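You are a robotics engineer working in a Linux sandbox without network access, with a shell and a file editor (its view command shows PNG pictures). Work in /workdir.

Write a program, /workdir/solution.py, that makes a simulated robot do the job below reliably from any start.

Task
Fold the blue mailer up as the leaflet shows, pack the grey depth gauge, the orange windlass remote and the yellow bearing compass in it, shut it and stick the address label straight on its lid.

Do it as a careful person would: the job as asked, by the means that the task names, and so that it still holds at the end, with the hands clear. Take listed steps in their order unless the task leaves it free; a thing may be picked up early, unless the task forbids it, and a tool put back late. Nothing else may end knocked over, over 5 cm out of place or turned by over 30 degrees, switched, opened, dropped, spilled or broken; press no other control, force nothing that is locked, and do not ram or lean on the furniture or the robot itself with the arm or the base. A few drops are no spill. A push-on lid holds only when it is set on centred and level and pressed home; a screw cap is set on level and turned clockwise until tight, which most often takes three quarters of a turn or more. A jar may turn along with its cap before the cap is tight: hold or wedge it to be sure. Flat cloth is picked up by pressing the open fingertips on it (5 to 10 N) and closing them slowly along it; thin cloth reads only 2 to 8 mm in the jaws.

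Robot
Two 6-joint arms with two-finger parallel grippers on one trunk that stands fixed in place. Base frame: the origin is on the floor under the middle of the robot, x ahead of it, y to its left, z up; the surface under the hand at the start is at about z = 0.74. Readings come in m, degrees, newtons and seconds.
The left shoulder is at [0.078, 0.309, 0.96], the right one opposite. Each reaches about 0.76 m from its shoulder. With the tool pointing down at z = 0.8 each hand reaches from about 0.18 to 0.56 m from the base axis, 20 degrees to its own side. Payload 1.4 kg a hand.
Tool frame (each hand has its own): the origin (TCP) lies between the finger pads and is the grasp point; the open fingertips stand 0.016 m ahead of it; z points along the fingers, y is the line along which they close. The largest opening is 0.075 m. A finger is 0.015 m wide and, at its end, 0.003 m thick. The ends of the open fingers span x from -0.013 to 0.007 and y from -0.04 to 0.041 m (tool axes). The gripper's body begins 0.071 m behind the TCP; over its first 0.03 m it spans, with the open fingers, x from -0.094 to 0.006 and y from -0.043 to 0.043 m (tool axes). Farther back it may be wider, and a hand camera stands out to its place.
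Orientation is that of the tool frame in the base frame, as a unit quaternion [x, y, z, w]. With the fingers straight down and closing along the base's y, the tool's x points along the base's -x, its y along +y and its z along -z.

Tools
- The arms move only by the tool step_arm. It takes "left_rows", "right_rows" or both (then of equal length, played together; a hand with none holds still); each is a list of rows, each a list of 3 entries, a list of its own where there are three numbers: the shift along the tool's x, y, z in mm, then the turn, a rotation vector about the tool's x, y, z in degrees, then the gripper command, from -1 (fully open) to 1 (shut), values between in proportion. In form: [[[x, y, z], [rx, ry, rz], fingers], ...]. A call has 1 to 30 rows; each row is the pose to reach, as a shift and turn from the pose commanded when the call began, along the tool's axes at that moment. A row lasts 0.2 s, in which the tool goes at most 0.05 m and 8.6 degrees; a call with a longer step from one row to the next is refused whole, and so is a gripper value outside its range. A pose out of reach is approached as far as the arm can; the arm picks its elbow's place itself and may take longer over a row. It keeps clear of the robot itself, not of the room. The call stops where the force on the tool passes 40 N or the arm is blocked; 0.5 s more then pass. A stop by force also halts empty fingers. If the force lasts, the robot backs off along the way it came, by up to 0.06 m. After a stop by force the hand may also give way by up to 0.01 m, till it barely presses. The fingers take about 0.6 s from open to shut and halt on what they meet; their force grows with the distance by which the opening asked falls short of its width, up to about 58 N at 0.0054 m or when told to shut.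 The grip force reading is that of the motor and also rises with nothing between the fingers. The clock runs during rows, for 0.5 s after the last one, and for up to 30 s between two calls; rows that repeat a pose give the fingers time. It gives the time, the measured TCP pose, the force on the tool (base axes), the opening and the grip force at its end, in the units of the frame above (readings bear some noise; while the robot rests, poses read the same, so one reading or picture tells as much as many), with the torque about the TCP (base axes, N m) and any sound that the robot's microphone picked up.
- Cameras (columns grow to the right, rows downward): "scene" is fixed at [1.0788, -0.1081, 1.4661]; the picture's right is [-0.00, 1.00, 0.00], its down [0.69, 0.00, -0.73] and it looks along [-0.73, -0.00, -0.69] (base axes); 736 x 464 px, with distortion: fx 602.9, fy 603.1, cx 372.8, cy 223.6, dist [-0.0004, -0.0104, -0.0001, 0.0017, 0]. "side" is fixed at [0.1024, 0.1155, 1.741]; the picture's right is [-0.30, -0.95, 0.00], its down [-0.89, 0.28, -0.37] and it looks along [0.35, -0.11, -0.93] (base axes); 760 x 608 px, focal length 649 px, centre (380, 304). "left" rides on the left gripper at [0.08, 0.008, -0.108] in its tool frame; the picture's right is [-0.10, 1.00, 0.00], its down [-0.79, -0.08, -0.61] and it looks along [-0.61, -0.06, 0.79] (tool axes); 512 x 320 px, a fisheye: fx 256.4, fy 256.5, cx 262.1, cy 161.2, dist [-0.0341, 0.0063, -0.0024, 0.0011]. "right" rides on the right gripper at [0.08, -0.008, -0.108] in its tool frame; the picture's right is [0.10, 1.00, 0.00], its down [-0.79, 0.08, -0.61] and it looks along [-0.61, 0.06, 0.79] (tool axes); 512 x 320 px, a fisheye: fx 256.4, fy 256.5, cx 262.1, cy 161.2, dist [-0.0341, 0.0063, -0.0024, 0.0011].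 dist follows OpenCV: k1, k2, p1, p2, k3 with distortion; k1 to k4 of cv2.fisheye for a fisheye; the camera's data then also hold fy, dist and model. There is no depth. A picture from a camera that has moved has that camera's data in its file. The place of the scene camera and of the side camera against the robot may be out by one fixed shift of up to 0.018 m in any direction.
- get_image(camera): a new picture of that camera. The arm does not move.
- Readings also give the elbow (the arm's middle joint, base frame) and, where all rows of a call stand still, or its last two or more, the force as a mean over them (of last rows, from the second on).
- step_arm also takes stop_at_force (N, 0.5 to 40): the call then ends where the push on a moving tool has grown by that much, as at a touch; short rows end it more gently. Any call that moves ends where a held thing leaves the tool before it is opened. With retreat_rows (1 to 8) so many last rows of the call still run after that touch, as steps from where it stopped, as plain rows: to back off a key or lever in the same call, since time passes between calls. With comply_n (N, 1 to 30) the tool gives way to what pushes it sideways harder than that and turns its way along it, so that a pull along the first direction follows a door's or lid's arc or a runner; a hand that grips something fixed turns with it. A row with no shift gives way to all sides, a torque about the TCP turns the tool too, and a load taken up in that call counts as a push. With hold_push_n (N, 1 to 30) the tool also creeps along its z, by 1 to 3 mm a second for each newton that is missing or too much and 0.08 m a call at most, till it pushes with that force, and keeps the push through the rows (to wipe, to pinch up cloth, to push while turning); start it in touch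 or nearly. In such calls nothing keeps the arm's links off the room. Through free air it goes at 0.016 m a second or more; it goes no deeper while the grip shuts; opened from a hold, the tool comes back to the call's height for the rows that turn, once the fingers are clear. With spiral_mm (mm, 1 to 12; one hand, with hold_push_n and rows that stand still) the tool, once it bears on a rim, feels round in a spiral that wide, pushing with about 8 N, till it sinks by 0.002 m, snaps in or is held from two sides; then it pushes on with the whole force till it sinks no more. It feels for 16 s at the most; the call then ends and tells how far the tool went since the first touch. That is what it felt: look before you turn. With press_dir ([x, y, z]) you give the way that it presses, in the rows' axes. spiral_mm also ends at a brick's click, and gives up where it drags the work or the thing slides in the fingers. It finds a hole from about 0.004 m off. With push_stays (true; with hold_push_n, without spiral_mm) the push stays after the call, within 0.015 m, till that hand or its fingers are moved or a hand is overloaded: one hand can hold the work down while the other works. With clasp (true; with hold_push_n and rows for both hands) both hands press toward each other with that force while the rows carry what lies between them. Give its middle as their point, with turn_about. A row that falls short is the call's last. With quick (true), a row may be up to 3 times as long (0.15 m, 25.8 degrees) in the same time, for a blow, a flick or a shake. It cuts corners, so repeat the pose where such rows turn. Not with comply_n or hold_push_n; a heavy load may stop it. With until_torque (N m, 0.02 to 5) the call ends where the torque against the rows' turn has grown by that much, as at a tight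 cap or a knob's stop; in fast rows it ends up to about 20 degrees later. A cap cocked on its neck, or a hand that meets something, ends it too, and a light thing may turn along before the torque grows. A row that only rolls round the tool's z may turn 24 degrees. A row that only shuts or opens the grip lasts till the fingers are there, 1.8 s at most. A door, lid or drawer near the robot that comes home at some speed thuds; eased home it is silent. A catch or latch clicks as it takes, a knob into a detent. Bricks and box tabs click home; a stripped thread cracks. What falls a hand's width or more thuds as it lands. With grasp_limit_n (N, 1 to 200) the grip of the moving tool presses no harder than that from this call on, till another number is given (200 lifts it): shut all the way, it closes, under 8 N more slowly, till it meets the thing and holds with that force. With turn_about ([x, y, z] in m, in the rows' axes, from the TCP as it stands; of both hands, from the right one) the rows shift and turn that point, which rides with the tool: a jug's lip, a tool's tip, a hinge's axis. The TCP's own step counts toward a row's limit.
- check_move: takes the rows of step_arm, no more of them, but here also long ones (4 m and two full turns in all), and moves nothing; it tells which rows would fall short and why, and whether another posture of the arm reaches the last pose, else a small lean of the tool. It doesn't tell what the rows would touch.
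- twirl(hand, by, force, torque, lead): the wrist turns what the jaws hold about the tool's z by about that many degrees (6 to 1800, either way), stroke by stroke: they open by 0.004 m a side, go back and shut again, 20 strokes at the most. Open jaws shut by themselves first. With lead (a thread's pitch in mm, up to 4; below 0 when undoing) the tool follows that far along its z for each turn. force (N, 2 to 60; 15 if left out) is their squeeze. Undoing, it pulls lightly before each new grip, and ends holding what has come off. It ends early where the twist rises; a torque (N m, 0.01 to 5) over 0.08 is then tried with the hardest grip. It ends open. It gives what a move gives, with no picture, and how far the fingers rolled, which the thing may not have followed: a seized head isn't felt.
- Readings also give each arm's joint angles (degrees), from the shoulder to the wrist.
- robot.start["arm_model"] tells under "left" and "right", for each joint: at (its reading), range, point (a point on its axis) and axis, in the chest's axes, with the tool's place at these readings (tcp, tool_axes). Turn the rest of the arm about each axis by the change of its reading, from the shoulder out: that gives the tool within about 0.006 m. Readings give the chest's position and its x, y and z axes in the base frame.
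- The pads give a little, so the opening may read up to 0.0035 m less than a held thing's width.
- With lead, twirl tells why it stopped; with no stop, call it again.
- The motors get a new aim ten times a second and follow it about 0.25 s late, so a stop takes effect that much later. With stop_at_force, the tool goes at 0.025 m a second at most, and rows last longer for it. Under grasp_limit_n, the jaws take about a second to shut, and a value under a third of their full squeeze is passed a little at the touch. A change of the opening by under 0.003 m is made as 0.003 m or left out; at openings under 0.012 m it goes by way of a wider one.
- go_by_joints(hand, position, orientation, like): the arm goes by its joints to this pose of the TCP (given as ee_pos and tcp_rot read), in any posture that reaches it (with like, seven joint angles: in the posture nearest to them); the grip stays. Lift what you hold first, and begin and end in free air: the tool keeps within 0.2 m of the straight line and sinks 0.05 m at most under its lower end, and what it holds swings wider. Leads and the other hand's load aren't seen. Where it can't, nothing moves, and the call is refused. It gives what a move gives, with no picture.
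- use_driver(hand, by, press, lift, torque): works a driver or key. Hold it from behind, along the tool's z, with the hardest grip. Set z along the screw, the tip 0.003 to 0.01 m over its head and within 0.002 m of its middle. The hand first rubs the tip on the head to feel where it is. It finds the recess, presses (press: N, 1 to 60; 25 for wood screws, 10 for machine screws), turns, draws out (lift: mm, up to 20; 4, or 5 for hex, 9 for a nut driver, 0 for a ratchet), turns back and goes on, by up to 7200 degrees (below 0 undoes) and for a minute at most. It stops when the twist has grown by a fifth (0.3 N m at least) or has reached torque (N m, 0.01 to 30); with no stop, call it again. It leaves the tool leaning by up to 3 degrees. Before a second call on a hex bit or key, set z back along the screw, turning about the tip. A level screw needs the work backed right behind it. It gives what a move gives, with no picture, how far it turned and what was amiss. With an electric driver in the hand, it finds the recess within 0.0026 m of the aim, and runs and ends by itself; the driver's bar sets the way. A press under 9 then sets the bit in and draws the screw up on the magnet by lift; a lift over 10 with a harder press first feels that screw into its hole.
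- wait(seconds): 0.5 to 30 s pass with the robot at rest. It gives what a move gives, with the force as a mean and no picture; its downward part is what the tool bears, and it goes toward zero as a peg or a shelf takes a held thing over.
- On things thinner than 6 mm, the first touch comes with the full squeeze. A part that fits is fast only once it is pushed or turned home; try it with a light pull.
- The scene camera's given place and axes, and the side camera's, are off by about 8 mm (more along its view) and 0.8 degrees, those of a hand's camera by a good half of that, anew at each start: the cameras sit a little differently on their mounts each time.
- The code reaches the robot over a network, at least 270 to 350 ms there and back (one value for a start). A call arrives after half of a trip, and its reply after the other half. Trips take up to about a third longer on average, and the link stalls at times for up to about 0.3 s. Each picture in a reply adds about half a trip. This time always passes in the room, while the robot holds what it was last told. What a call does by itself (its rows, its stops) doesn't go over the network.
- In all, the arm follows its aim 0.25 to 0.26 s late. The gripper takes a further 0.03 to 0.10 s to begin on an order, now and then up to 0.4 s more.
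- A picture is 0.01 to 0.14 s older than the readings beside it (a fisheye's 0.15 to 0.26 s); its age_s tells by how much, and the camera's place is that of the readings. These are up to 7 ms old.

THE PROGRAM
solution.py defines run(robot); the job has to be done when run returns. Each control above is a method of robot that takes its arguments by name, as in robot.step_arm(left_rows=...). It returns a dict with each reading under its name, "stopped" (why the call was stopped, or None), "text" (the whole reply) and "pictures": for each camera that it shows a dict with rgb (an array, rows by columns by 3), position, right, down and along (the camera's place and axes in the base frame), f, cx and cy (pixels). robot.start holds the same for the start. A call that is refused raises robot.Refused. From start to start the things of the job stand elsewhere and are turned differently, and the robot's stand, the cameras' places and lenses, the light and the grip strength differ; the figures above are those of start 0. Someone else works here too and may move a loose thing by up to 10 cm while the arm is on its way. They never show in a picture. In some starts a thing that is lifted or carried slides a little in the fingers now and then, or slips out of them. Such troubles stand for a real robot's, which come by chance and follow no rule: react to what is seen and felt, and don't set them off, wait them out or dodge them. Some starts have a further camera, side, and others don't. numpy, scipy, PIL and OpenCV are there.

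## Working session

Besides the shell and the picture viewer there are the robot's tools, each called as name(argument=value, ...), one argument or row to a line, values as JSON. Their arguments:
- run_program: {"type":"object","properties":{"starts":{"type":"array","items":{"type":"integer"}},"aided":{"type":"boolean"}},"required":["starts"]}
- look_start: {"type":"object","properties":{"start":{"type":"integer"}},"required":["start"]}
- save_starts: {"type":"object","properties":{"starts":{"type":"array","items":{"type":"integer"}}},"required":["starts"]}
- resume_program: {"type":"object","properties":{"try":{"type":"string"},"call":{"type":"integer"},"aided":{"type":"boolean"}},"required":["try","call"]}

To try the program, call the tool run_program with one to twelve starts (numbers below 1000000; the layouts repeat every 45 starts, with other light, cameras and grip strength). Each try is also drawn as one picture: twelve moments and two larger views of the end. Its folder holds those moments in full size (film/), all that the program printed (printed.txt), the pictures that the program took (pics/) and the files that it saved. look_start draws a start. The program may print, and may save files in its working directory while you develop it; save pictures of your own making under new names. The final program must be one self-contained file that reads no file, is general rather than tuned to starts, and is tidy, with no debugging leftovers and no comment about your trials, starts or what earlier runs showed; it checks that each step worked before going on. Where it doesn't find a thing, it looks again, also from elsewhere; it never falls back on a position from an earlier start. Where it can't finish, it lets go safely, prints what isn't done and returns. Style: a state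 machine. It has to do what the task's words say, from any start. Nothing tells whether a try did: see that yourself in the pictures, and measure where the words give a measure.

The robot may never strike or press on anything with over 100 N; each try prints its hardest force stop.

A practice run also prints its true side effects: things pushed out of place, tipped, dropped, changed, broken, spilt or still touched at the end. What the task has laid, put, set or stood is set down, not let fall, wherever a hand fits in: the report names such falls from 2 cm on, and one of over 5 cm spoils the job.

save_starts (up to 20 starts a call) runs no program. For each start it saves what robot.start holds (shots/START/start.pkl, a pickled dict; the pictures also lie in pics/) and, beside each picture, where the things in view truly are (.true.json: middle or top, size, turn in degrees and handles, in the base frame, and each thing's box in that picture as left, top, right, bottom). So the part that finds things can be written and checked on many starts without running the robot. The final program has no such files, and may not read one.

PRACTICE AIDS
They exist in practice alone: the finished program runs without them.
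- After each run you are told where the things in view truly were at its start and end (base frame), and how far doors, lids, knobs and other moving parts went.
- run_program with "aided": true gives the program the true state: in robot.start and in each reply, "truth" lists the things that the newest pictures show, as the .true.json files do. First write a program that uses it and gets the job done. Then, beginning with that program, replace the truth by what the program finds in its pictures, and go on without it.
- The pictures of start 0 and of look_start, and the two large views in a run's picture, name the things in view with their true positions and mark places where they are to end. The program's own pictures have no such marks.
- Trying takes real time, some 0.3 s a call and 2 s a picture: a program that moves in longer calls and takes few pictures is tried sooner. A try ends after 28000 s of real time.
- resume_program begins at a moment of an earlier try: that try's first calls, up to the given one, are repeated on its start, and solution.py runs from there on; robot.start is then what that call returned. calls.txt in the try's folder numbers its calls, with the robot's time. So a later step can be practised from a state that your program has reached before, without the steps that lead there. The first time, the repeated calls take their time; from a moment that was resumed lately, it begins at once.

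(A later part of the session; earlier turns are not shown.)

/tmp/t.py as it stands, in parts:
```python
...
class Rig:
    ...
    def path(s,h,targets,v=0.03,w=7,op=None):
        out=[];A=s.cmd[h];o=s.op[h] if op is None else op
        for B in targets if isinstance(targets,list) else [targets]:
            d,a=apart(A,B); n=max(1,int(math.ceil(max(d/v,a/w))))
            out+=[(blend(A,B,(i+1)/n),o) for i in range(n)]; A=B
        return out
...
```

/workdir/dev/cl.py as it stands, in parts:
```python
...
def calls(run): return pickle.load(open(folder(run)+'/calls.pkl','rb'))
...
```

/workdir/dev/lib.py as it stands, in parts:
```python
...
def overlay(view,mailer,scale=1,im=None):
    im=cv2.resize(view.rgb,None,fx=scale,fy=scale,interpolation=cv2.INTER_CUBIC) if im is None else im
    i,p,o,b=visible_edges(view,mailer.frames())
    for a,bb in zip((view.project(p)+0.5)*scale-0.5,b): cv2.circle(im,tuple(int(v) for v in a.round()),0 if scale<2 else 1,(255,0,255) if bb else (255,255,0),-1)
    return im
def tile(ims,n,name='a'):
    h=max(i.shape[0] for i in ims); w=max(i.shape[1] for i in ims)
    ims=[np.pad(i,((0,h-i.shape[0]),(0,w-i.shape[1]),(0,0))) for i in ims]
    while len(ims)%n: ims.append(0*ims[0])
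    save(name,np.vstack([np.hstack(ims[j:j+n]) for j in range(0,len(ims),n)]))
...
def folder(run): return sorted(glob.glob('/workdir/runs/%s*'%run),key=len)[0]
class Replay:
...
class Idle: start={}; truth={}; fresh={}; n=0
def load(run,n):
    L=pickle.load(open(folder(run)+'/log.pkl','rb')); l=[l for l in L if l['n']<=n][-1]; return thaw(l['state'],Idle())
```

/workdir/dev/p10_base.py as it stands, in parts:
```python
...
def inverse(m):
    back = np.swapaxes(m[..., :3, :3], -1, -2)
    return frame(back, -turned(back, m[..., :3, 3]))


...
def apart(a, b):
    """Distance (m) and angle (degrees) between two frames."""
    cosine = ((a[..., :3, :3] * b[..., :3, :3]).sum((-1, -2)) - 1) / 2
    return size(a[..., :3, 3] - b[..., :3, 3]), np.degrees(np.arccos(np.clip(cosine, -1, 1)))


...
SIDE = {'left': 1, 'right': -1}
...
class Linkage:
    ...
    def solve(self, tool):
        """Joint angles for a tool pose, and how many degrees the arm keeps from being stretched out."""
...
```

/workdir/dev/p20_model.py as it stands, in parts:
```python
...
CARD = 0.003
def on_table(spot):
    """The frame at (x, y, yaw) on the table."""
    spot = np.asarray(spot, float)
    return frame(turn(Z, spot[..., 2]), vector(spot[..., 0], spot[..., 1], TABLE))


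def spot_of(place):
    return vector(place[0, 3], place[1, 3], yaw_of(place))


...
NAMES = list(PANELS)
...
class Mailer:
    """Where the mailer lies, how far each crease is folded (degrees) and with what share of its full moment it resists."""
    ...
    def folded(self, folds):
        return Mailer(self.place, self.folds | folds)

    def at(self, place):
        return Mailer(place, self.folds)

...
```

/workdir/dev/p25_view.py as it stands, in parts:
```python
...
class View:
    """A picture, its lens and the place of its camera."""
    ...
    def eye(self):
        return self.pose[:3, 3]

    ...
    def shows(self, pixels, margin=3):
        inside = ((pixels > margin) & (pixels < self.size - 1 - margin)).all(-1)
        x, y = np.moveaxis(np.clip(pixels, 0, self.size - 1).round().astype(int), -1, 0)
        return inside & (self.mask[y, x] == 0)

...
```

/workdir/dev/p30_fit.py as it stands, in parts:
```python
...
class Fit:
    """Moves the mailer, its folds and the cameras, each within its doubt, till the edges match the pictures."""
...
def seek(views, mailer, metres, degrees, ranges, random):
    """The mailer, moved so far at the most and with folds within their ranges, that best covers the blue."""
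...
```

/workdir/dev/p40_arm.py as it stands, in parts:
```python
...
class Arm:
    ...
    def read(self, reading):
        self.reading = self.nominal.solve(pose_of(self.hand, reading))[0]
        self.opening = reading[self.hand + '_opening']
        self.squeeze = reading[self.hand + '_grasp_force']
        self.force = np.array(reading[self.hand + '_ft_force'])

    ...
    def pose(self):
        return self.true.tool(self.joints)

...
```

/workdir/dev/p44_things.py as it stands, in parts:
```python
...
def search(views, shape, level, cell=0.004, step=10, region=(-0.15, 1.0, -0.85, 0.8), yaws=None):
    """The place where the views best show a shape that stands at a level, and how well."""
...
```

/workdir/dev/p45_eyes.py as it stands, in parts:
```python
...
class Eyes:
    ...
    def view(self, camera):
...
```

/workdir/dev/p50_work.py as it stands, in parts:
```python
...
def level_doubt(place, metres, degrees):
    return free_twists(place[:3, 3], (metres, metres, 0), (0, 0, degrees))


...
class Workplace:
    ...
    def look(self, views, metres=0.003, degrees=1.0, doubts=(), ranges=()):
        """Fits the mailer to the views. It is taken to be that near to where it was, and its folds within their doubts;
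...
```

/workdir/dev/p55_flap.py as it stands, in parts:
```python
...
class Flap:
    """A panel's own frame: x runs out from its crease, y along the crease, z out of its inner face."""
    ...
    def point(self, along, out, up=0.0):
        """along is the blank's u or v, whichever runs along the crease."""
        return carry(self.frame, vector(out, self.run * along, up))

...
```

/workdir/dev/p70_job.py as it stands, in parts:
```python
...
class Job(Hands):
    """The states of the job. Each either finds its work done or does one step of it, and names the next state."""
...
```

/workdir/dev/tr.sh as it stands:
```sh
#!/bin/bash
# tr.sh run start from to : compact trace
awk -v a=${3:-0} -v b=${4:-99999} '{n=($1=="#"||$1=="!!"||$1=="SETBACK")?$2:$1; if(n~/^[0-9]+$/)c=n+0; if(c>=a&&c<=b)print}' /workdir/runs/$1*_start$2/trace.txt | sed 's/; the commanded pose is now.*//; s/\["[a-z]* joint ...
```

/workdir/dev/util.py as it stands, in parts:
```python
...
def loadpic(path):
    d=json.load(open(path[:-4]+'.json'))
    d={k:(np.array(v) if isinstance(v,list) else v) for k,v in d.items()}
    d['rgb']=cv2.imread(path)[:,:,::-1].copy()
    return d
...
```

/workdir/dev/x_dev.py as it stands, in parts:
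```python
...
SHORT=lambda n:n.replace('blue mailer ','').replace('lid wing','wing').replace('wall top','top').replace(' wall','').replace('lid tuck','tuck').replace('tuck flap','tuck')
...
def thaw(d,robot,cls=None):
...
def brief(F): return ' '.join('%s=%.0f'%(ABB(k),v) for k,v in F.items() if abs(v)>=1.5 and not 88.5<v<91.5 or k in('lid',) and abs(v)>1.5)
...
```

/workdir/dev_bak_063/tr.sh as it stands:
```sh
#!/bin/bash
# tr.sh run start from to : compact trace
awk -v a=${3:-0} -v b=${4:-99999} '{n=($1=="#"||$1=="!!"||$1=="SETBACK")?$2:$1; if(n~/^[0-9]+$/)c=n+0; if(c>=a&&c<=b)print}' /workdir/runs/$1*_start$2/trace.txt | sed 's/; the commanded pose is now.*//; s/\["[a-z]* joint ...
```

```bash
cd /workdir/runs/076_start103; sed -n '900,1000p' calls.txt | awk '{printf "%s %s %s | ", $1,$2,substr($4,1,4)}'; echo; cd /workdir/dev; W=200 ./tr.sh 077 103 0 3000 | grep -A22 "shut the lid" | head -40; cat > t98.py <<'EOF'
from lib import *
import sys
C=pickle.load(open(folder(sys.argv[1])+'/calls.pkl','rb'))
for c in C:
    if sys.argv[2] in c['stack'] and c.get('truth'):
        T={SHORT(t['name']):t['now'] for t in c['truth'] if 'now' in t}; m=[t for t in c['truth'] if t['name']=='blue mailer']
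        h=[h for h in SIDE if c['rows'][h]][0]; a=c['arms'][h]
        print(c['n'],'%.0f'%c['t'],c['line'],c['stack'][1:3],h[0],c['rows'][h],' '.join('%s=%.0f'%(k,T[k]) for k in sys.argv[3:] if k in T),'lag%.0f'%(1000*apart(a['pose'],a['meant'])[0]),'op%.0f'%(1000*a['opening']),m[0]['centre'] if m else '')
EOF
python3 t98.py 077_start103 shut_lid lid tuck front
```

```text
900 2175.5 step | 901 2177.2 step | 902 2178.2 step | 903 2178.7 get_ | 904 2179.3 get_ | 905 2180.7 step | 906 2181.8 step | 907 2182.8 step | 908 2183.9 step | 909 2186.0 step | 910 2187.3 step | 911 2192.4 step | 912 2193.5 step | 913 2194.6 step | 914 2195.0 get_ | 915 2195.5 get_ | 916 2197.0 step | 917 2198.3 step | 918 2199.4 step | 919 2200.6 step | 920 2201.9 step | 921 2206.4 step | 922 2207.8 step | 923 2209.0 step | 924 2210.1 step | 925 2211.4 step | 926 2212.7 step | 927 2213.8 step | 928 2215.0 step | 929 2216.6 step | 930 2218.1 step | 931 2219.2 step | 932 2220.3 step | 933 2221.6 step | 934 2222.8 step | 935 2223.8 step | 936 2225.2 step | 937 2226.2 step | 938 2227.3 step | 939 2228.6 step | 940 2229.9 step | 941 2231.0 step | 942 2234.6 step | 943 2245.5 wait | 944 2247.6 step | 945 2249.4 step | 946 2251.0 step | 947 2253.3 step | 948 2253.8 get_ | 949 2258.9 step | 950 2259.4 get_ | 951 2277.8 step | 952 2279.4 step | 953 2284.1 step | 954 2285.2 step | 955 2286.2 step | 956 2287.3 step | 957 2287.7 get_ | 958 2288.2 get_ | 959 2289.6 step | 960 2290.7 step | 961 2291.7 step | 962 2293.8 step | 963 2295.1 step | 964 2300.1 step | 965 2300.4 get_ | 966 2300.9 get_ | 967 2302.4 step | 968 2303.6 step | 969 2304.9 step | 970 2306.3 step | 971 2307.5 step | 972 2308.6 step | 973 2310.0 step | 974 2311.4 step | 975 2312.4 step | 976 2313.5 step | 977 2315.0 step | 978 2316.2 step | 979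 2317.7 step | 980 2319.0 step | 981 2320.3 step | 982 2321.6 step | 983 2322.7 step | 984 2323.7 step | 985 2325.0 step | 986 2326.2 step | 987 2327.3 step | 988 2328.3 step | 989 2332.2 step | 990 2343.1 wait | 991 2345.2 step | 992 2347.1 step | 993 2348.6 step | 994 2350.1 step | 995 2350.5 get_ | 996 2355.3 step | 997 2355.7 get_ | 998 2362.4 step | 999 2362.8 get_ | 1000 2364.9 step | 
# 984 shut the lid t2273 cpu557 | Rtop=82 Rinner=97 Linner=98 Ltop=81 Lwing=92 tuck=45
 choose 0.6 r [-0.001, 0.035, 11.479, -7.302, 0.618] [1.6 2. 2. 1.9 2. 2.3] help 0.6 [0.01, -13.3, 50.0, -1.11] 61s
 992 look ls q0.74 (0.365 -0.120 -4) | 
 1005 look rs q0.62 (0.366 -0.118 -4) | tuck 48/45
 1058 look lr q0.71 (0.346 -0.122 -1) | lid 88/91 tuck 92/88
 1058 look lr q0.71 (0.344 -0.123 -1) | lid 88/91
# 1058 shut the lid t2406 cpu620 | Rtop=82 Rinner=97 Linner=98 Ltop=82 Lwing=92 lid=91 tuck=88
# 1058 peel the label t2406 cpu620 | Rtop=82 Rinner=97 Linner=98 Ltop=82 Lwing=92 lid=91 tuck=88
 1061 sight label True 0.74 (0.609 -0.446 -35) [0.611, -0.441, 0.815] yaw -124 tilt 0
 choose 0.9 r [-0.023, -18.013, 10.684, 0.394, -0.762, 37.875] 2s
 1064 sight label True 0.67 (0.610 -0.442 -34) [0.611, -0.441, 0.815] yaw -124 tilt 0
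# 1073 lay the label t2439 cpu623 | Rtop=82 Rinner=97 Linner=98 Ltop=82 Lwing=92 lid=91 tuck=88
 1078 look ls q0.62 (0.344 -0.116 -1) | lid 88/91
 1078 grip True 0.38 [-3.3 0.1] 0.9 expected [ 0.353 -0.144 0.877] -1 [0.355, -0.143, 0.875] yaw -92 tilt 46
# 1082 press the label t2461 cpu626 | Rtop=82 Rinner=97 Linner=98 Ltop=82 Lwing=92 lid=91 tuck=88
 1086 look rs q0.79 (0.346 -0.116 -1) | lid 88/91
 choose 1.9 r [-0.386, -0.009] 0s
 1091 look rs q0.68 (0.346 -0.116 -0) | lid 88/91
 1099 look lr q0.61 (0.345 -0.116 -1) | lid 88/91
 1099 look lr q0.62 (0.345 -0.116 -1) | 
# 1099 shut the lid t2498 cpu628 | Rtop=82 Rinner=97 Linner=98 Ltop=82 Lwing=92 lid=91 tuck=88
# 1099 clear away t2498 cpu628 | Rtop=82 Rinner=97 Linner=98 Ltop=82 Lwing=92 lid=91 tuck=88
996 2326 [2961] ['move', 'grasp'] l 6 lid=-1 front=90 lag2 op0 [0.368, -0.117, 0.741]
998 2329 [2961] ['move', 'begin'] l 3 lid=-1 front=90 lag6 op0 [0.368, -0.117, 0.741]
1007 2339 [2963] ['move', 'shut_lid'] r 2 lid=-1 tuck=45 front=90 lag2 op22 [0.368, -0.117, 0.741]
1009 2344 [2964] ['move', 'shut_lid'] r 18 lid=46 tuck=65 front=90 lag5 op69 [0.368, -0.117, 0.741]
1011 2346 [2966] ['follow', 'shut_lid'] r 2 lid=52 tuck=68 front=90 lag3 op64 [0.368, -0.117, 0.741]
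1013 2348 [2966] ['follow', 'shut_lid'] r 1 lid=53 tuck=70 front=90 lag3 op64 [0.368, -0.117, 0.741]
1015 2350 [2966] ['follow', 'shut_lid'] r 1 lid=52 tuck=70 front=90 lag3 op64 [0.368, -0.117, 0.741]
1017 2351 [2966] ['follow', 'shut_lid'] r 2 lid=54 tuck=87 front=90 lag1 op59 [0.368, -0.117, 0.741]
1019 2353 [2966] ['follow', 'shut_lid'] r 2 lid=54 tuck=102 front=90 lag4 op55 [0.368, -0.117, 0.741]
1021 2355 [2966] ['follow', 'shut_lid'] r 1 lid=54 tuck=103 front=90 lag3 op55 [0.368, -0.117, 0.741]
1023 2357 [2966] ['follow', 'shut_lid'] r 1 lid=54 tuck=103 front=90 lag3 op55 [0.368, -0.117, 0.741]
1025 2358 [2966] ['follow', 'shut_lid'] r 2 lid=57 tuck=107 front=90 lag2 op50 [0.368, -0.117, 0.741]
1027 2361 [2966] ['follow', 'shut_lid'] r 1 lid=60 tuck=113 front=90 lag5 op45 [0.368, -0.117, 0.741]
1029 2362 [2966] ['follow', 'shut_lid'] r 1 lid=59 tuck=114 front=90 lag4 op45 [0.368, -0.117, 0.741]
1031 2364 [2966] ['follow', 'shut_lid'] r 1 lid=59 tuck=115 front=90 lag3 op45 [0.368, -0.117, 0.741]
1033 2366 [2966] ['follow', 'shut_lid'] r 2 lid=61 tuck=122 front=90 lag3 op45 [0.368, -0.117, 0.741]
1035 2368 [2966] ['follow', 'shut_lid'] r 2 lid=61 tuck=123 front=90 lag5 op45 [0.368, -0.117, 0.741]
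1037 2369 [2966] ['follow', 'shut_lid'] r 1 lid=60 tuck=121 front=90 lag4 op45 [0.368, -0.117, 0.741]
1039 2371 [2966] ['follow', 'shut_lid'] r 1 lid=60 tuck=121 front=90 lag4 op45 [0.368, -0.117, 0.741]
1041 2373 [2966] ['follow', 'shut_lid'] r 2 lid=60 tuck=122 front=90 lag7 op46 [0.368, -0.117, 0.741]
1043 2375 [2966] ['follow', 'shut_lid'] r 1 lid=60 tuck=121 front=90 lag6 op46 [0.368, -0.117, 0.741]
1045 2376 [2966] ['follow', 'shut_lid'] r 1 lid=61 tuck=121 front=90 lag4 op46 [0.368, -0.117, 0.741]
1047 2380 [2968] ['move', 'shut_lid'] r 14 lid=91 tuck=89 front=89 lag13 op70 [0.35, -0.114, 0.741]
1050 2394 [2970] ['move', 'shut_lid'] r 6 lid=91 tuck=88 front=89 lag1 op70 [0.35, -0.114, 0.741]
1052 2396 [2971] ['move', 'let_go'] l 6 lid=91 tuck=88 front=89 lag3 op0 [0.35, -0.114, 0.741]
```

```bash
cd /workdir/dev; cat > t99.py <<'EOF'
from lib import *
for run in sorted(glob.glob('/workdir/runs/07[1257]_start*')):
    cp=pickle.load(open(run+'/cp.pkl','rb')); L=pickle.load(open(run+'/log.pkl','rb')); ks=sorted(cp); out=[]
    for a,b in zip(ks,ks[1:]):
        if cp[a][0]=='hoist the back':
            l=[l for l in L if l['n']<=b and l['cam']=='scene'][-1]; T={}
            for l2 in L:
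                if b-3<l2['n']<=b: T.update({SHORT(t['name']):t['now'] for t in l2['truth'] or [] if 'now' in t})
            f=cp[b][1]['mailer']['folds']; out.append('%.0f/%.0f l%.0f/%.0f'%(f['back'],T.get('back',-1),f['lid'],T.get('lid',-99)))
    print(os.path.basename(run)[1:3]+'_'+os.path.basename(run)[9:],*out,end=' | ')
EOF
python3 t99.py; python3 t98.py 077_start101 hoist_back back lid; W=200 ./tr.sh 077 101 0 3000 | grep -A8 "hoist the back" | head -20
```

```text
71_11 88/-1 l1/-99 | 71_12 88/-1 l0/-99 | 71_13 91/-1 l-1/-99 | 71_2 89/-1 l-1/-99 | 71_20 90/-1 l-1/-99 | 71_23 88/-1 l1/-99 | 71_31 88/-1 l0/-99 | 71_33 | 71_36 89/-1 l-1/-99 | 71_4 90/-1 l-1/-99 | 71_40 88/-1 l-1/-99 | 71_6 88/89 l0/-99 | 72_12 89/-1 l-1/-99 | 72_13 89/-1 l-0/-99 | 72_15 89/-1 l1/-99 | 72_16 89/-1 l-1/-99 | 72_18 87/-1 l1/-99 | 72_20 89/-1 l-0/-99 | 72_21 89/-1 l0/-99 | 72_22 91/-1 l-2/-99 | 72_24 88/-1 l-2/-99 | 72_25 90/-1 l-1/-99 | 72_27 40/-1 l-0/-0 89/-1 l0/-99 | 72_33 89/-1 l-0/-99 | 75_28 88/-1 l-0/-99 | 75_29 89/-1 l1/-99 | 75_30 88/-1 l2/-99 | 75_32 89/-1 l-2/-99 | 75_34 87/-1 l-0/-99 | 75_35 90/-1 l-1/-99 | 75_37 89/-1 l-1/-99 | 75_38 89/-1 l-0/-99 | 75_39 | 75_41 89/-1 l-1/-99 | 75_42 88/-1 l1/-99 | 75_43 38/33 l-3/-0 90/-1 l-2/-99 | 77_101 89/-1 l-0/-99 | 77_103 88/-1 l2/-99 | 430 1017 [] ['move', 'grasp'] l 5 back=44 lid=-0 lag2 op42 [0.394, -0.037, 0.742]
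432 1019 [] ['move', 'begin'] l 2 back=44 lid=-0 lag5 op42 [0.394, -0.037, 0.742]
439 1028 [] ['move', 'grasp'] r 6 back=44 lag1 op22 [0.395, -0.037, 0.741]
441 1032 [] ['move', 'grasp'] r 2 back=44 lag1 op2 [0.394, -0.037, 0.741]
443 1034 [] ['move', 'grasp'] r 2 back=44 lag1 op2 [0.394, -0.037, 0.741]
445 1036 [] ['move', 'hoist_back'] r 8  lag1 op2 [0.394, -0.037, 0.741]
447 1038 [] ['move', 'hoist_back'] r 2  lag3 op2 [0.394, -0.037, 0.741]
449 1040 [] ['move', 'let_go'] l 4  lag3 op42 [0.394, -0.037, 0.742]
# 424 hoist the back t991 cpu217 | Linner=18 fr=86 LfrE=87 RfrE=87 LbkE=88 bk=44 RbkE=87 Rinner=18
 choose 0.9 r [0.109, 0.023, 38.4, 0.873] help 1.6 [-0.0, 0.15, 96.46, 11.83, 0.04] 10s
 428 look ls q0.76 (0.394 -0.036 -13) | 
 437 look rs q0.70 (0.395 -0.036 -13) | 
 444 grasp r 2.0
 452 look ls q0.67 (0.394 -0.035 -13) | bk 89/44 RbkE 88/94
# 452 lock the walls t1040 cpu228 | Linner=18 fr=86 LfrE=87 RfrE=87 LbkE=88 bk=44 RbkE=94 Rinner=18
 456 look ls q0.73 (0.395 -0.038 -13) | RbkE 88/94
 467 look ls q0.75 (0.392 -0.040 -12) Louter=44 Linner=23? | Louter 44/-0 RbkE 88/95
```

```bash
cd /workdir/dev; sed -n 30,123p p45_eyes.py; grep -n "def loadpic" -A8 util.py
```

```text
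    def __init__(self, motion):
        self.robot, self.arms = motion.robot, motion.arms
        self.fixed = {name: None for name in self.robot.start['pictures'] if name not in SIDE}
        self.calibrated, self.last = False, {}

    def arms_before(self, camera):
        margin = (0, 0, 0, 0.008 if self.calibrated else 0.02)
        return np.vstack([arm_balls(arm.true.frames(arm.joints), arm.opening) + margin
                          for hand, arm in self.arms.items() if hand != camera])

    def views(self, *cameras):
        return [self.view(camera) for camera in cameras]

    def view(self, camera):
        view = self.last[camera] = View(self.robot.get_image(camera=camera)['pictures'][camera])
        view.camera, view.robot = camera, self.arms_before(camera)
        if camera in SIDE:
            arm = self.arms[camera]
            arm.seen = np.zeros(6)
            view.reading = arm.reading
            view.nominal = inverse(arm.nominal.tool(arm.reading)) @ view.pose
            view.pose = arm.pose @ view.nominal @ arm.mount
            view.mask = own_hand_mask(view, arm.pose, arm.opening) | rim_mask(view)
            view.slack = (joint_twists(arm.true.frames(arm.joints)).T * np.radians(SLACK) if self.calibrated
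                          else free_twists(view.eye, 0.012, 3))
        elif self.fixed[camera] is None:
            view.slack = free_twists(view.eye, 0.008, 0.6)
        else:
            view.pose, view.slack = self.fixed[camera], free_twists(view.eye, 0.001, 0.1)
        return view

    def imagine(self, hand, tools, opening):
        """The views, but for their pictures, that a hand's camera would have at these poses of the tool."""
        views, robot = [copy.copy(self.last[hand]) for _ in tools], self.arms_before(hand)
        for view, tool in zip(views, tools):
            view.pose, view.robot = tool @ view.nominal @ self.arms[hand].mount, robot
            view.mask = own_hand_mask(view, tool, opening) if view is views[0] else views[0].mask
        return views

    def learn(self, fit):
        """Keeps what a fit shows of where each hand is."""
        for k, view in enumerate(fit.views):
            if view.camera in SIDE and abs(view.reading - self.arms[view.camera].reading).max() < 0.5:
                self.arms[view.camera].seen = SLACK * fit.x[fit.part(2 + k)]

    def calibrate(self, place, views):
        """Finds the joints' errors, the cameras' places and the blank's place, which it returns."""
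        sights, fits = [], [Fit(Mailer(place), [view], np.zeros((6, 0)), {}, rounds=11) for view in views]
        views = [fit.views[0] for fit in fits]
        for view, fit in zip(views, fits):
            if view.camera in SIDE and fit.quality > 0.5:
                doubt = view.slack @ np.linalg.inv(fit.information[-6:, -6:] + np.eye(6)) @ view.slack.T
                frames = self.arms[view.camera].nominal.frames(view.reading)
                slack = joint_twists(frames).T * np.radians(SLACK)
                whiten = np.linalg.inv(np.linalg.cholesky(doubt + slack @ slack.T))
                sights.append((view, np.array([np.ones(6), gravity_torque(frames)]), whiten))

        def unpack(x):
            arms = {hand: (part[:12].reshape(2, 6) * self.ERROR_DOUBT + (0 * SAG, SAG),
                           Linkage(hand, small_motion(part[12:18] * self.STAND_DOUBT)),
                           small_motion(part[18:] * self.MOUNT_DOUBT))
                    for hand, part in zip(SIDE, x[3:].reshape(2, 24))}
            return place @ frame(turn(Z, x[2]), (0.01 * x[0], 0.01 * x[1], 0)) @ inverse(place), arms

        def misfits(x):
            moved, arms = unpack(x)
            rows = []
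            for view, terms, whiten in sights:
                errors, linkage, mount = arms[view.camera]
                camera = linkage.tool(view.reading + (errors * terms).sum(0)) @ view.nominal @ mount
                seen = moved @ view.pose
                off = rotvec(seen[:3, :3] @ camera[:3, :3].T)
                rows.append(whiten @ np.r_[seen[:3, 3] - camera[:3, 3] - cross(off, camera[:3, 3]), off])
            return np.array(rows)

        if len(sights) < 10:
            raise Setback('too few of the views show the blank')
        x, weights = np.zeros(51), np.ones((len(sights), 1))
        for _ in range(4):
            x = least_squares(lambda x: np.r_[(misfits(x) * weights).ravel(), x], x, max_nfev=6, x_scale=1.0).x
            sizes = np.sqrt((misfits(x) ** 2).mean(1))
            weights = 1 / np.sqrt(1 + (sizes[:, None] / 1.5) ** 4)
        good = [view.camera for (view, _, _), misfit in zip(sights, sizes) if misfit < 2]
        if min(good.count(hand) for hand in SIDE) < 5:
            raise Setback('the views of the blank do not agree')
        moved, arms = unpack(x)
        for hand, arm in self.arms.items():
            arm.errors, arm.true, arm.mount = arms[hand]
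        for fit in sorted(fits, key=lambda fit: fit.score):
            if fit.views[0].camera in self.fixed:
                self.fixed[fit.views[0].camera] = moved @ fit.views[0].pose
        self.calibrated = True
        return moved @ place
11:def loadpic(path):
12-    d=json.load(open(path[:-4]+'.json'))
13-    d={k:(np.array(v) if isinstance(v,list) else v) for k,v in d.items()}
14-    d['rgb']=cv2.imread(path)[:,:,::-1].copy()
15-    return d
16-def save(name,rgb): cv2.imwrite('/workdir/v/'+name+'.png',np.ascontiguousarray(rgb[:,:,::-1]) if rgb.ndim==3 else rgb)
17-def gam(im,g=0.6): return (255*(im/255.)**g).astype(np.uint8)
18-def proj(c,P):
19-    R=np.array([c['right'],c['down'],c['along']]); X=(np.asarray(P)-c['position'])@R.T
```

```bash
cd /workdir/dev; cat > t100.py <<'EOF'
from lib import *
def borrow(run,n): return thaw(pickle.load(open(folder(run)+'/cp.pkl','rb'))[n][1],Idle())
def foreign(j,path,opening=0.02):
    cam=path.split('_')[-1][:-4]; pic=loadpic(path)
    if cam in SIDE:
        a=j.arms[cam]; a.reading=a.nominal.solve(View(pic).pose@inverse(j.eyes.last[cam].nominal))[0]; a.goal=a.reading.copy(); a.opening=opening
    j.eyes.robot=Replay({cam:pic}); return j.eyes.view(cam)
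if __name__=='__main__':
    j=borrow('077_start101',424); D='/workdir/runs/076_start101/pics/'
    V=[foreign(j,D+'470_left.png',.042),foreign(j,D+'478_right.png',.022),foreign(j,D+'479_scene.png')]
    V=V[1:]
    m=seek(V,j.mailer,.12,40,{},j.random); f=Fit(m,V,level_doubt(m.place,.006,2),{'back':5,'lid':3,'right back ear':3}); print(f.quality,spot_of(f.mailer.place),brief(f.mailer.folds))
    ims=[overlay(v,f.mailer) for v in f.views]
    j.mailer=f.mailer.folded({'back':88})
    j.arms['right'].reading=borrow('077_start101',452).arms['right'].reading
    V=[foreign(j,D+'490_left.png',.042),foreign(j,D+'491_scene.png')]
    for b in (80,84,88):
        g=Fit(j.mailer.folded({'back':b}),V,level_doubt(m.place,.003,1),dict.fromkeys(NAMES[1:],.7)|{'back':3,'lid':3}); print(b,g.quality,g.score,g.shows('back'),spot_of(g.mailer.place),g.mailer.folds['back'],g.mailer.folds['lid'])
    g=Job.look(j,V,doubts={'back':3,'lid':3});print(g.quality,g.score,g.shows('back'),spot_of(g.mailer.place),g.mailer.folds['back'],g.mailer.folds['lid'])
    ims+=[overlay(v,g.mailer) for v in g.views]
    tile(ims,2)
EOF
OMP_NUM_THREADS=1 python3 t100.py
```

```text
0.754601226993865 [ 0.376  0.027 -5.331] fr=87 bk=46 lid=-2 LfrE=87 LbkE=87 Linner=17 RfrE=87 Rinner=18 Rwing=-2
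80 0.6867816091954023 128.5 True [ 0.375  0.027 -5.676] 80.44936675671792 -2.431097737042199
84 0.6954022988505747 132.5 True [ 0.375  0.028 -5.674] 80.81160090961659 -2.9057541878081667
88 0.6839080459770115 128.5 True [ 0.375  0.028 -5.597] 81.51019139679968 -3.8413718338324903
0.6551724137931034 105.5 True [ 0.375  0.028 -5.634] 81.42153345311358 -3.7800387041379344
```

View /workdir/v/a.png

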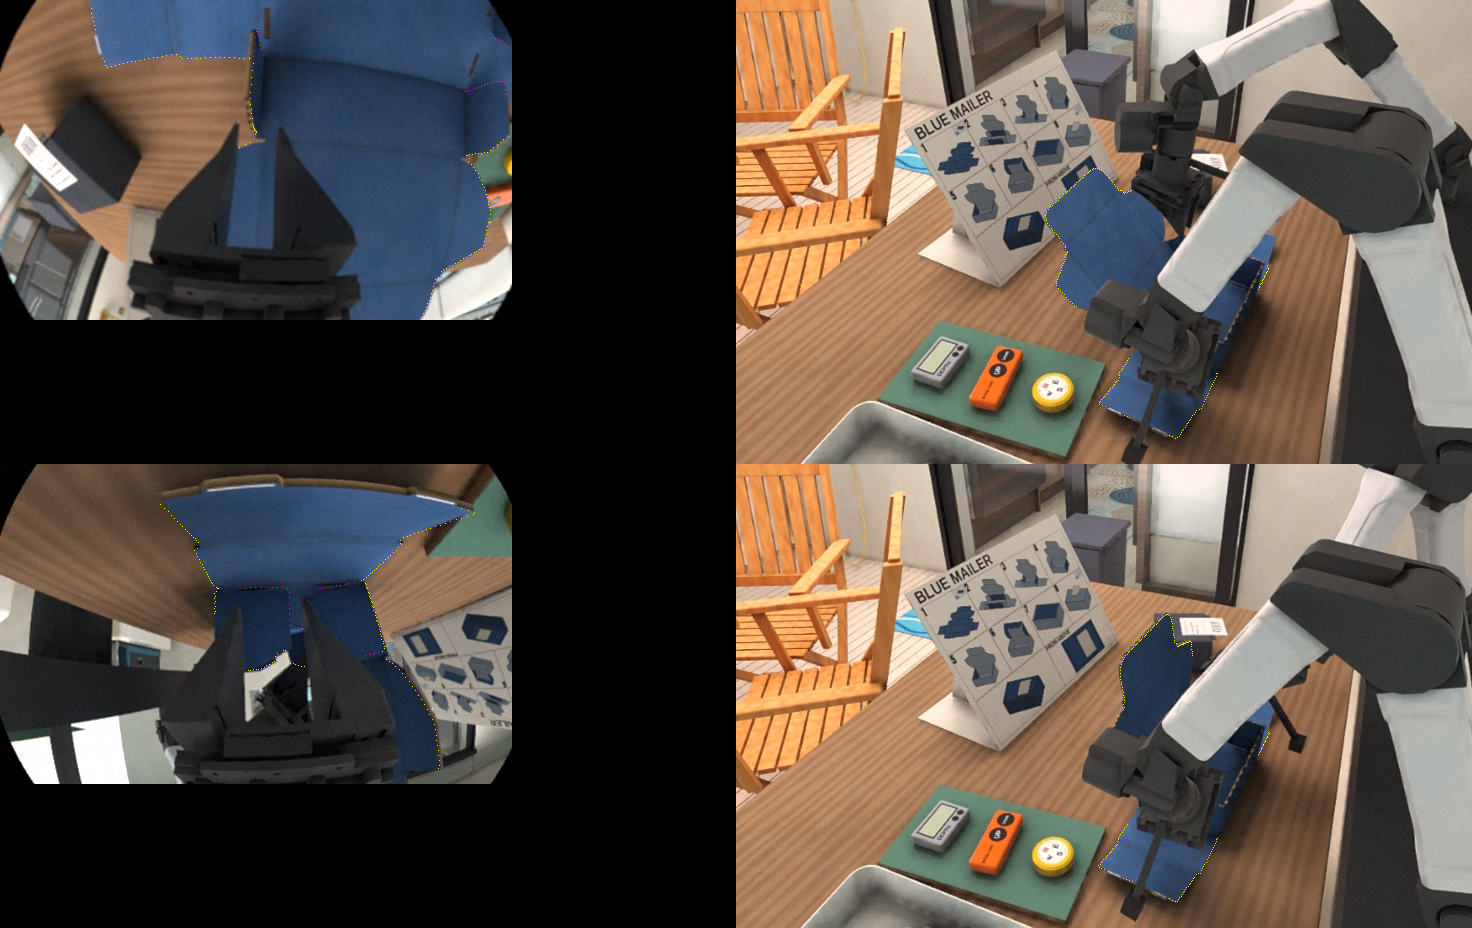

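```bash
cd /workdir/dev; cat > t101.py <<'EOF'
from t100 import *
j=borrow('077_start103',984); D='/workdir/runs/076_start103/pics/'
j.mailer=j.mailer.at(on_table((.37,-.12,-2)))
ims=[]
def go(names,ops,**k):
    V=[foreign(j,D+n+'.png',o) for n,o in zip(names,ops)]
    g=Job.look(j,V,**k); print(names,'%.2f'%g.quality,spot_of(g.mailer.place),{n:round(g.mailer.folds[n],1) for n in('lid','tuck','left wing','right wing')},j.arms['left'].seen); return g
go(['927_left','928_scene'],[.02,0],metres=.01,degrees=4,ranges={'tuck':(30,60)})
g=go(['934_right','935_scene'],[0,0],doubts={'tuck':2,'lid':3}); ims+=[overlay(v,g.mailer) for v in g.views]
g=go(['945_left','946_scene'],[.022,0],doubts={'tuck':2,'lid':3}); ims+=[overlay(v,g.mailer) for v in g.views]
print(j.arms['left'].joints,inverse(j.mailer.place)@j.arms['left'].pose)
j.mailer=j.mailer.folded({'lid':56,'tuck':45})
g=go(['979_left','981_right'],[.02,.02],metres=.01,degrees=3,doubts={'tuck':5,'lid':4}); ims+=[overlay(v,g.mailer) for v in g.views]
g=go(['996_left','997_scene'],[.066,0],doubts={'tuck':2,'lid':3}); ims+=[overlay(v,g.mailer) for v in g.views]
print(j.arms['left'].joints,inverse(j.mailer.place)@j.arms['left'].pose)
go(['1030_left','1032_right'],[.02,.02],metres=.01,degrees=3,doubts={'tuck':5,'lid':4})
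go(['1097_left','1099_right'],[.02,.02],metres=.01,degrees=3,doubts={'tuck':5,'lid':4})
tile(ims,2)
EOF
OMP_NUM_THREADS=1 python3 t101.py; for f in /workdir/runs/07[1257]_start*/trace.txt; do echo -n "$(echo $f | sed 's/.*runs.0//;s/_start/_/;s/.trace.txt//') $(grep -A3 '^# .* shut the lid' $f | grep -E 'choose.*help' | awk '{printf "%s%s ",$3,$2}')| "; done
```

```text
['927_left', '928_scene'] 0.72 [ 0.368 -0.119 -2.561] {'lid': np.float64(1.0), 'tuck': np.float64(45.9), 'left wing': np.float64(92.5), 'right wing': np.float64(91.7)} [-0.05  -0.073  0.003  0.062 -0.156 -0.014]
['934_right', '935_scene'] 0.69 [ 0.368 -0.117 -3.505] {'lid': np.float64(1.0), 'tuck': np.float64(45.9), 'left wing': np.float64(92.5), 'right wing': np.float64(91.7)} [-0.05  -0.073  0.003  0.062 -0.156 -0.014]
['945_left', '946_scene'] 0.74 [ 0.365 -0.118 -4.011] {'lid': np.float64(2.4), 'tuck': np.float64(45.9), 'left wing': np.float64(92.5), 'right wing': np.float64(91.7)} [0.057 0.11  0.138 0.057 0.037 0.019]
[-46.409  39.346 -35.499  53.762 -19.079  45.296] [[ 0.116  0.979  0.167  0.056]
 [ 0.815  0.003 -0.58   0.014]
 [-0.568  0.203 -0.797  0.252]
 [ 0.     0.     0.     1.   ]]
['979_left', '981_right'] 0.72 [ 0.366 -0.116 -3.927] {'lid': np.float64(58.3), 'tuck': np.float64(39.4), 'left wing': np.float64(92.5), 'right wing': np.float64(91.7)} [0.046 0.111 0.183 0.04  0.13  0.105]
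['996_left', '997_scene'] 0.63 [ 0.364 -0.116 -4.178] {'lid': np.float64(57.1), 'tuck': np.float64(39.9), 'left wing': np.float64(92.5), 'right wing': np.float64(91.7)} [ 0.085  0.007 -0.023 -0.045  0.096  0.034]
[-49.972  41.726 -20.782  53.644 -31.277  36.194] [[-0.115  0.973 -0.2   -0.04 ]
 [ 0.853 -0.006 -0.522  0.01 ]
 [-0.509 -0.231 -0.829  0.157]
 [ 0.     0.     0.     1.   ]]
['1030_left', '1032_right'] 0.61 [ 0.363 -0.12  -1.994] {'lid': np.float64(59.8), 'tuck': np.float64(47.8), 'left wing': np.float64(92.5), 'right wing': np.float64(91.7)} [0.153 0.026 0.071 0.05  0.16  0.047]
['1097_left', '1099_right'] 0.63 [ 0.361 -0.121 -2.659] {'lid': np.float64(77.2), 'tuck': np.float64(39.0), 'left wing': np.float64(92.5), 'right wing': np.float64(91.7)} [ 0.007 -0.065  0.046  0.098 -0.056  0.045]
71_11 l0.7 | 71_12 l0.8 | 71_13 | 71_2 l0.7 | 71_20 l0.7 | 71_23 l0.1 | 71_31 l-0.2 r-0.3 | 71_33 | 71_36 l0.5 | 71_4 l0.9 | 71_40 l0.9 | 71_6 l0.3 | 72_12 l0.9 | 72_13 | 72_15 l0.2 | 72_16 r0.2 | 72_18 l0.2 | 72_20 l0.7 | 72_21 l0.9 | 72_22 l0.8 | 72_24 l0.1 | 72_25 l0.4 | 72_27 l0.2 | 72_33 l0.9 | 75_28 l0.9 | 75_29 l0.7 | 75_30 l0.7 | 75_32 l0.7 | 75_34 l0.9 | 75_35 l0.7 | 75_37 l0.9 | 75_38 l0.9 | 75_39 | 75_41 l0.7 | 75_42 l0.2 | 75_43 l1.0 | 77_101 r0.8 | 77_103 r0.6 | 
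```

View /workdir/v/a.png

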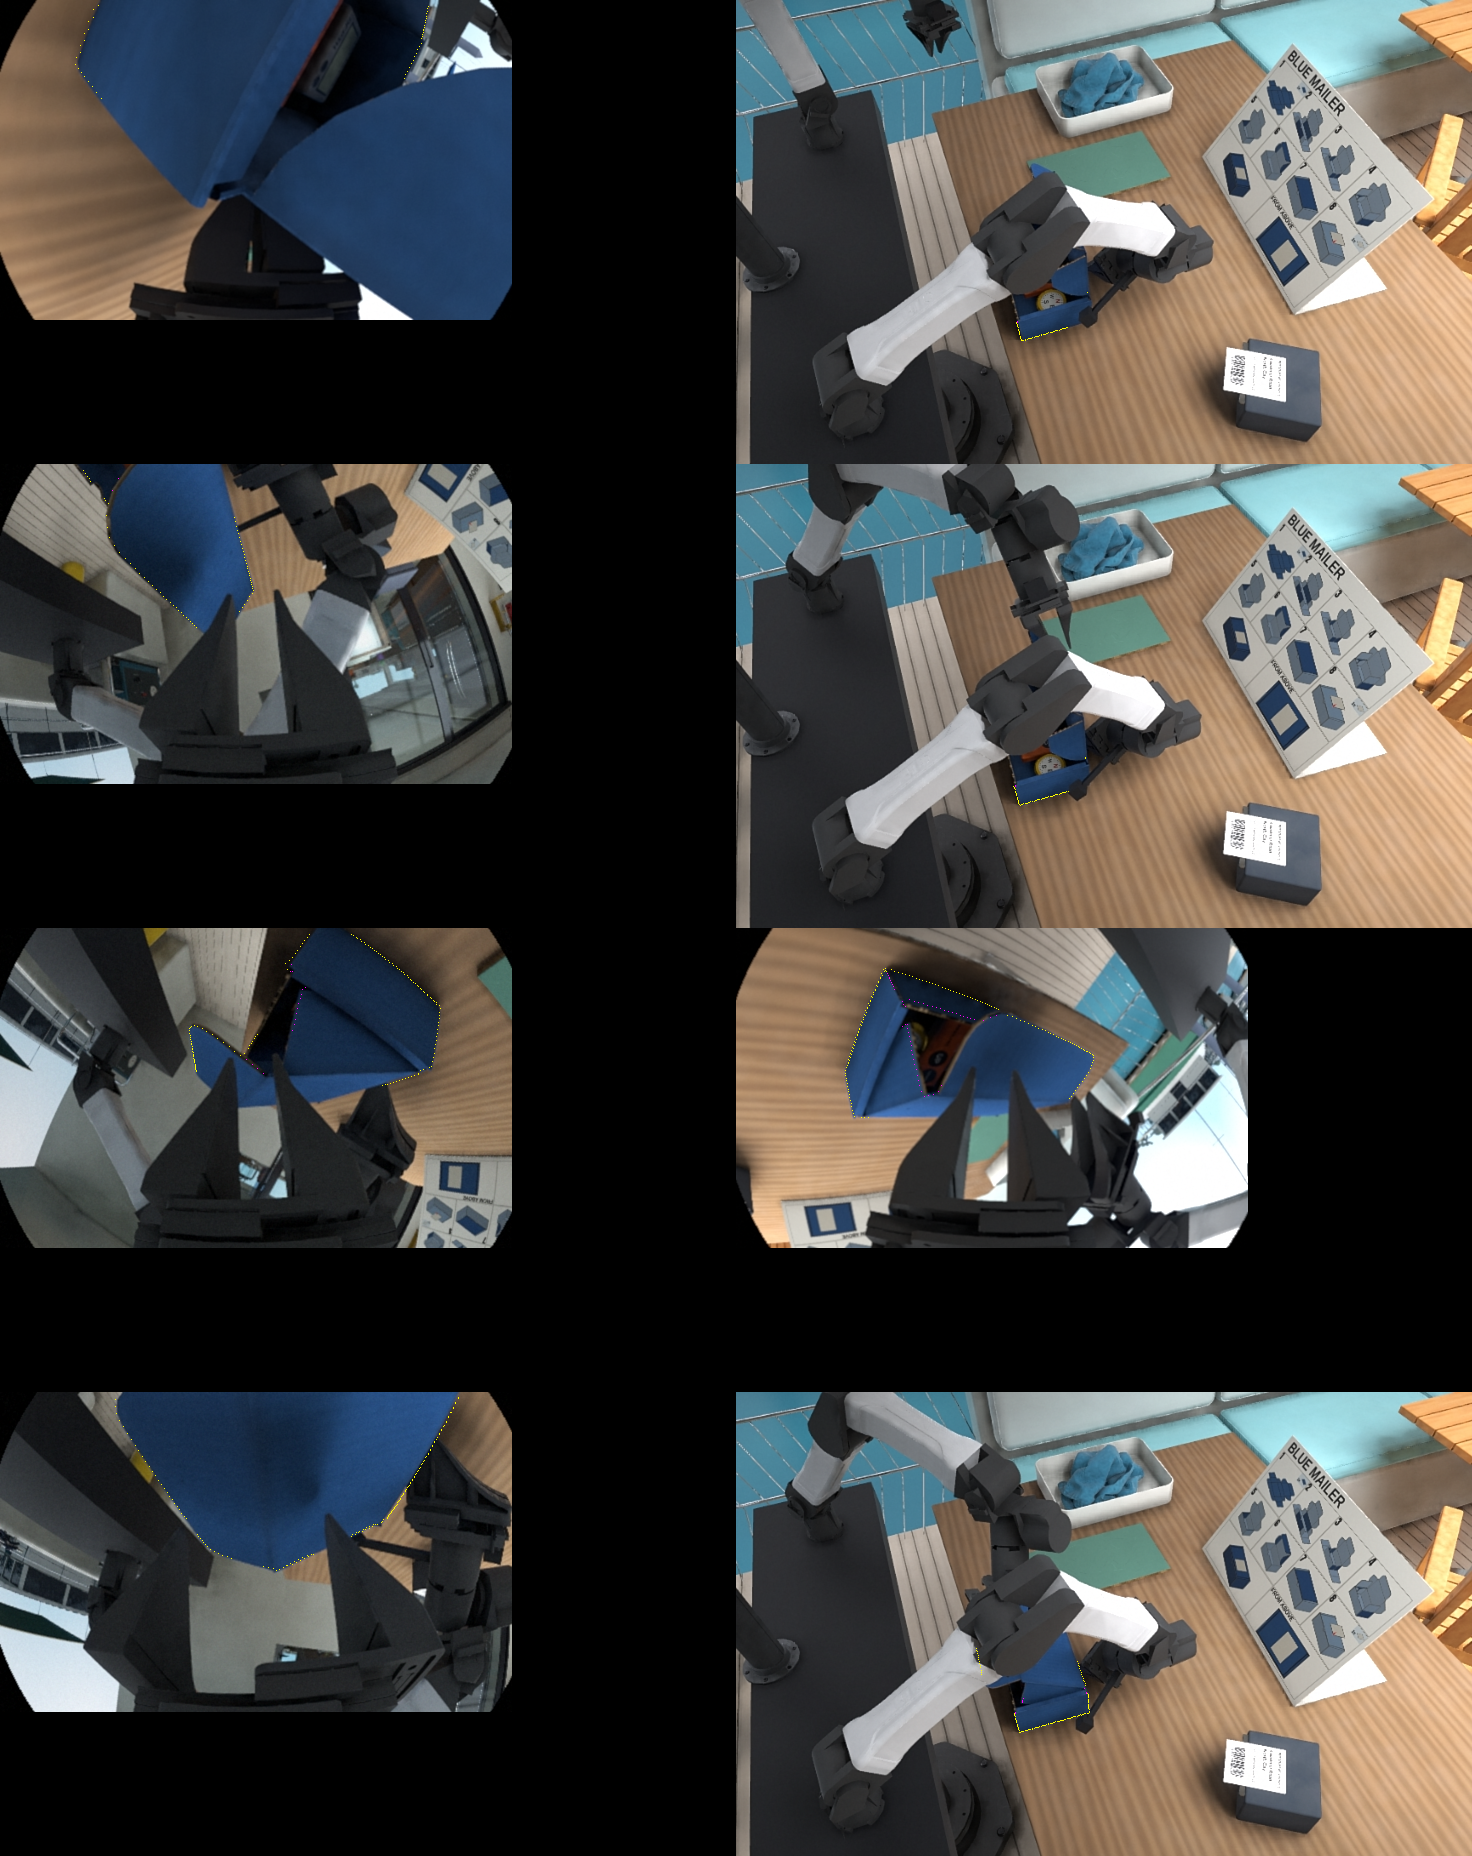

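```bash
cd /workdir/dev; grep -n "TUCK_LEVER =" p*.py; sed -n '/^def bending/,/^def crank/p;/^def corner/,/^def sign/p' p55_flap.py; cat > t102.py <<'EOF'
from lib import *
M=Mailer(np.eye(4),{'back':90,'front':89.5})
def edge(l,t):
    m=M.folded({'lid':l,'tuck':t}); f=Flap(m,'tuck'); w=Flap(m,'front'); return 1000*(f.point(0,f.length,-CARD/2)-w.point(0,w.length,CARD/2))[[0,2]]
if __name__=='__main__':
  print([(l,t,edge(l,t).round()) for l,t in((54,107),(55,115),(59,115),(63,114),(67,111))])
  for run in sorted(glob.glob('/workdir/runs/07[1257]_start*')):
    C=pickle.load(open(run+'/calls.pkl','rb')); path=[]
    tr=open(run+'/trace.txt').read(); m=re.search(r'shut the lid.*\n(?:.*\n){0,4}? +choose (\S+) (\w) \[(.*?)\].*help',tr)
    for c in C:
        if 'shut_lid' in c['stack'][:3] and c.get('truth') and 'follow' in c['stack']:
            T={SHORT(t['name']):t['now'] for t in c['truth'] if 'now' in t}
            if 'lid' in T and 'tuck' in T: path.append((T['lid'],T['tuck']))
    if not path or not m: continue
    P_=np.array(path); E=np.array([edge(*p) for p in P_]); k=np.argmax(E[:,1]<0)
    x=np.interp(0,-E[max(k-1,0):k+1,1],E[max(k-1,0):k+1,0]) if (E[:,1]<0).any() else 99
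    n=[float(v) for v in m[3].split(',')]
    print(os.path.basename(run)[1:3]+'_'+os.path.basename(run)[9:],m[2],m[1],'reach %.0f lean %.0f'%(1000*n[1],n[3]),'x%.0f'%x,' '.join('%.0f/%.0f'%tuple(p) for p,q in zip(P_,np.r_[P_[1:],[[0,0]]]) if abs(p-q).max()>2))
EOF
python3 t102.py
```

```text
p56_lid.py:5:TUCK_LEVER = 0.044
def corner(lean):
    """The x of the fingertip's corner that leads when the tool leans about its y."""
    return 0.0005 - 0.0055 * np.tanh(lean / 3)


def sign(x):
def bending(mailer, *legs):
    """The mailer's states on the way through these folds, each with the share of its full moment that each crease has."""
    rest, most, now, states = dict(mailer.folds), dict(mailer.folds), mailer.folds, []
    for leg in legs:
        count = 1 + int(max(abs(angle - now[name]) for name, angle in leg.items()) / 24)
        for share in np.arange(1, count + 1) / count:
            state = mailer.folded(now | {name: now[name] + share * (angle - now[name]) for name, angle in leg.items()})
            for name, angle in state.folds.items():
                most[name] = max(most[name], angle)
                rest[name] = min(max(rest[name], springs_to(most[name])), angle)
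                state.efforts[name] = (angle - rest[name]) / 42
            states.append(state)
        now = states[-1].folds
    return states


def crank(mailer, name, creases, fold, ease, press, along, out, slant, flip, gap=0.022):
[(54, 107, array([ 4., 15.])), (55, 115, array([12., 11.])), (59, 115, array([12.,  3.])), (63, 114, array([11., -5.])), (67, 111, array([  8., -12.]))]
71_11 l 0.7 reach 36 lean -17 x99 50/71 52/83 51/101 53/110 48/120 53/122 57/121 60/120
71_12 l 0.8 reach 37 lean -29 x13 52/71 53/86 53/102 56/104 60/107 59/110 60/116 64/116
71_2 l 0.7 reach 35 lean -25 x10 51/69 52/79 52/92 53/103 54/109 58/111 59/114 62/113
71_20 l 0.7 reach 35 lean -32 x99 45/80 52/89 51/105 55/107 59/112 58/115 59/120 58/122
71_23 l 0.1 reach 35 lean -28 x15 50/75 52/88 52/103 56/105 59/109 58/111 61/118 60/120
71_31 l -0.2 reach 35 lean -40 x18 49/81 50/96 53/102 55/110 56/117 61/121
71_36 l 0.5 reach 29 lean -40 x19 46/81 51/89 51/104 55/108 58/116 58/121 57/132 54/125 63/120
71_4 l 0.9 reach 35 lean -17 x19 50/72 52/87 52/102 54/110 56/117 60/120 61/122
71_40 l 0.9 reach 35 lean -27 x15 44/85 50/88 53/97 54/107 56/114 53/119 61/118
71_6 l 0.3 reach 35 lean -21 x1 51/71 55/78 56/91 58/98 59/104 62/105 63/108 66/108
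72_12 l 0.9 reach 35 lean -22 x13 54/67 55/82 55/97 57/108 58/115 62/117 62/118
72_15 l 0.2 reach 34 lean -23 x99 50/73 51/93 52/110 52/119 52/123 56/123 59/122
72_16 r 0.2 reach 35 lean -15 x10 53/67 54/85 54/101 56/104 58/112 62/114 66/114 64/117
72_18 l 0.2 reach 35 lean -18 x18 50/73 51/87 52/103 54/109 57/114 56/118 55/121 60/121
72_20 l 0.7 reach 35 lean -37 x16 48/80 51/91 52/105 56/108 57/116 60/119 64/119 66/116
72_21 l 0.9 reach 34 lean -17 x8 47/76 48/88 48/101 52/104 54/111 58/112 61/112 63/120 61/114
72_22 l 0.8 reach 35 lean -15 x12 50/71 51/83 52/98 54/106 56/113 59/115 63/115 62/117
72_24 l 0.1 reach 36 lean -34 x99 52/72 52/92 52/110 55/111 55/118 49/126 55/126 57/123
72_25 l 0.4 reach 35 lean -27 x99 52/71 52/93 52/110 55/112 58/117 58/124
72_27 l 0.2 reach 35 lean -35 x12 53/68 53/82 54/99 58/107 59/115 62/115 66/116 64/118
72_33 l 0.9 reach 35 lean -31 x9 53/69 54/87 55/102 58/104 60/109 61/116 64/115 64/116
75_28 l 0.9 reach 35 lean -22 x14 51/71 53/87 52/104 55/107 57/114 55/120 57/120 62/117
75_29 l 0.7 reach 35 lean -14 x7 52/68 54/84 54/100 58/104 59/110 62/111 64/111 62/115
75_30 l 0.7 reach 35 lean -22 x11 54/66 55/82 54/98 58/103 59/111 60/115 65/112
75_32 l 0.7 reach 35 lean -11 x99 49/76 50/96 50/109 50/114 51/122 52/125 56/124 60/123
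75_34 l 0.9 reach 34 lean -31 x18 52/71 53/90 54/110 56/116 56/122 60/121 63/119
75_35 l 0.7 reach 35 lean -26 x15 51/71 52/85 52/99 53/109 55/115 56/120 61/118
75_37 l 0.9 reach 35 lean -11 x4 47/80 52/91 55/94 56/99 58/105 60/107 65/109
75_38 l 0.9 reach 35 lean -18 x19 50/74 51/87 51/102 53/110 55/118 54/123 58/122 61/121
75_41 l 0.7 reach 35 lean -31 x10 51/69 54/86 53/101 58/104 59/111 63/116 66/115
75_42 l 0.2 reach 35 lean -17 x19 51/72 52/95 51/111 47/110 48/117 47/127 51/126 56/124 62/121
75_43 l 1.0 reach 35 lean -24 x99 49/72 51/84 51/101 55/106 54/116 59/120
77_101 r 0.8 reach 35 lean -16 x13 52/68 54/84 54/100 55/109 57/115 62/116 62/120
77_103 r 0.6 reach 35 lean -7 x16 52/70 54/87 54/103 57/107 59/115 61/121
```

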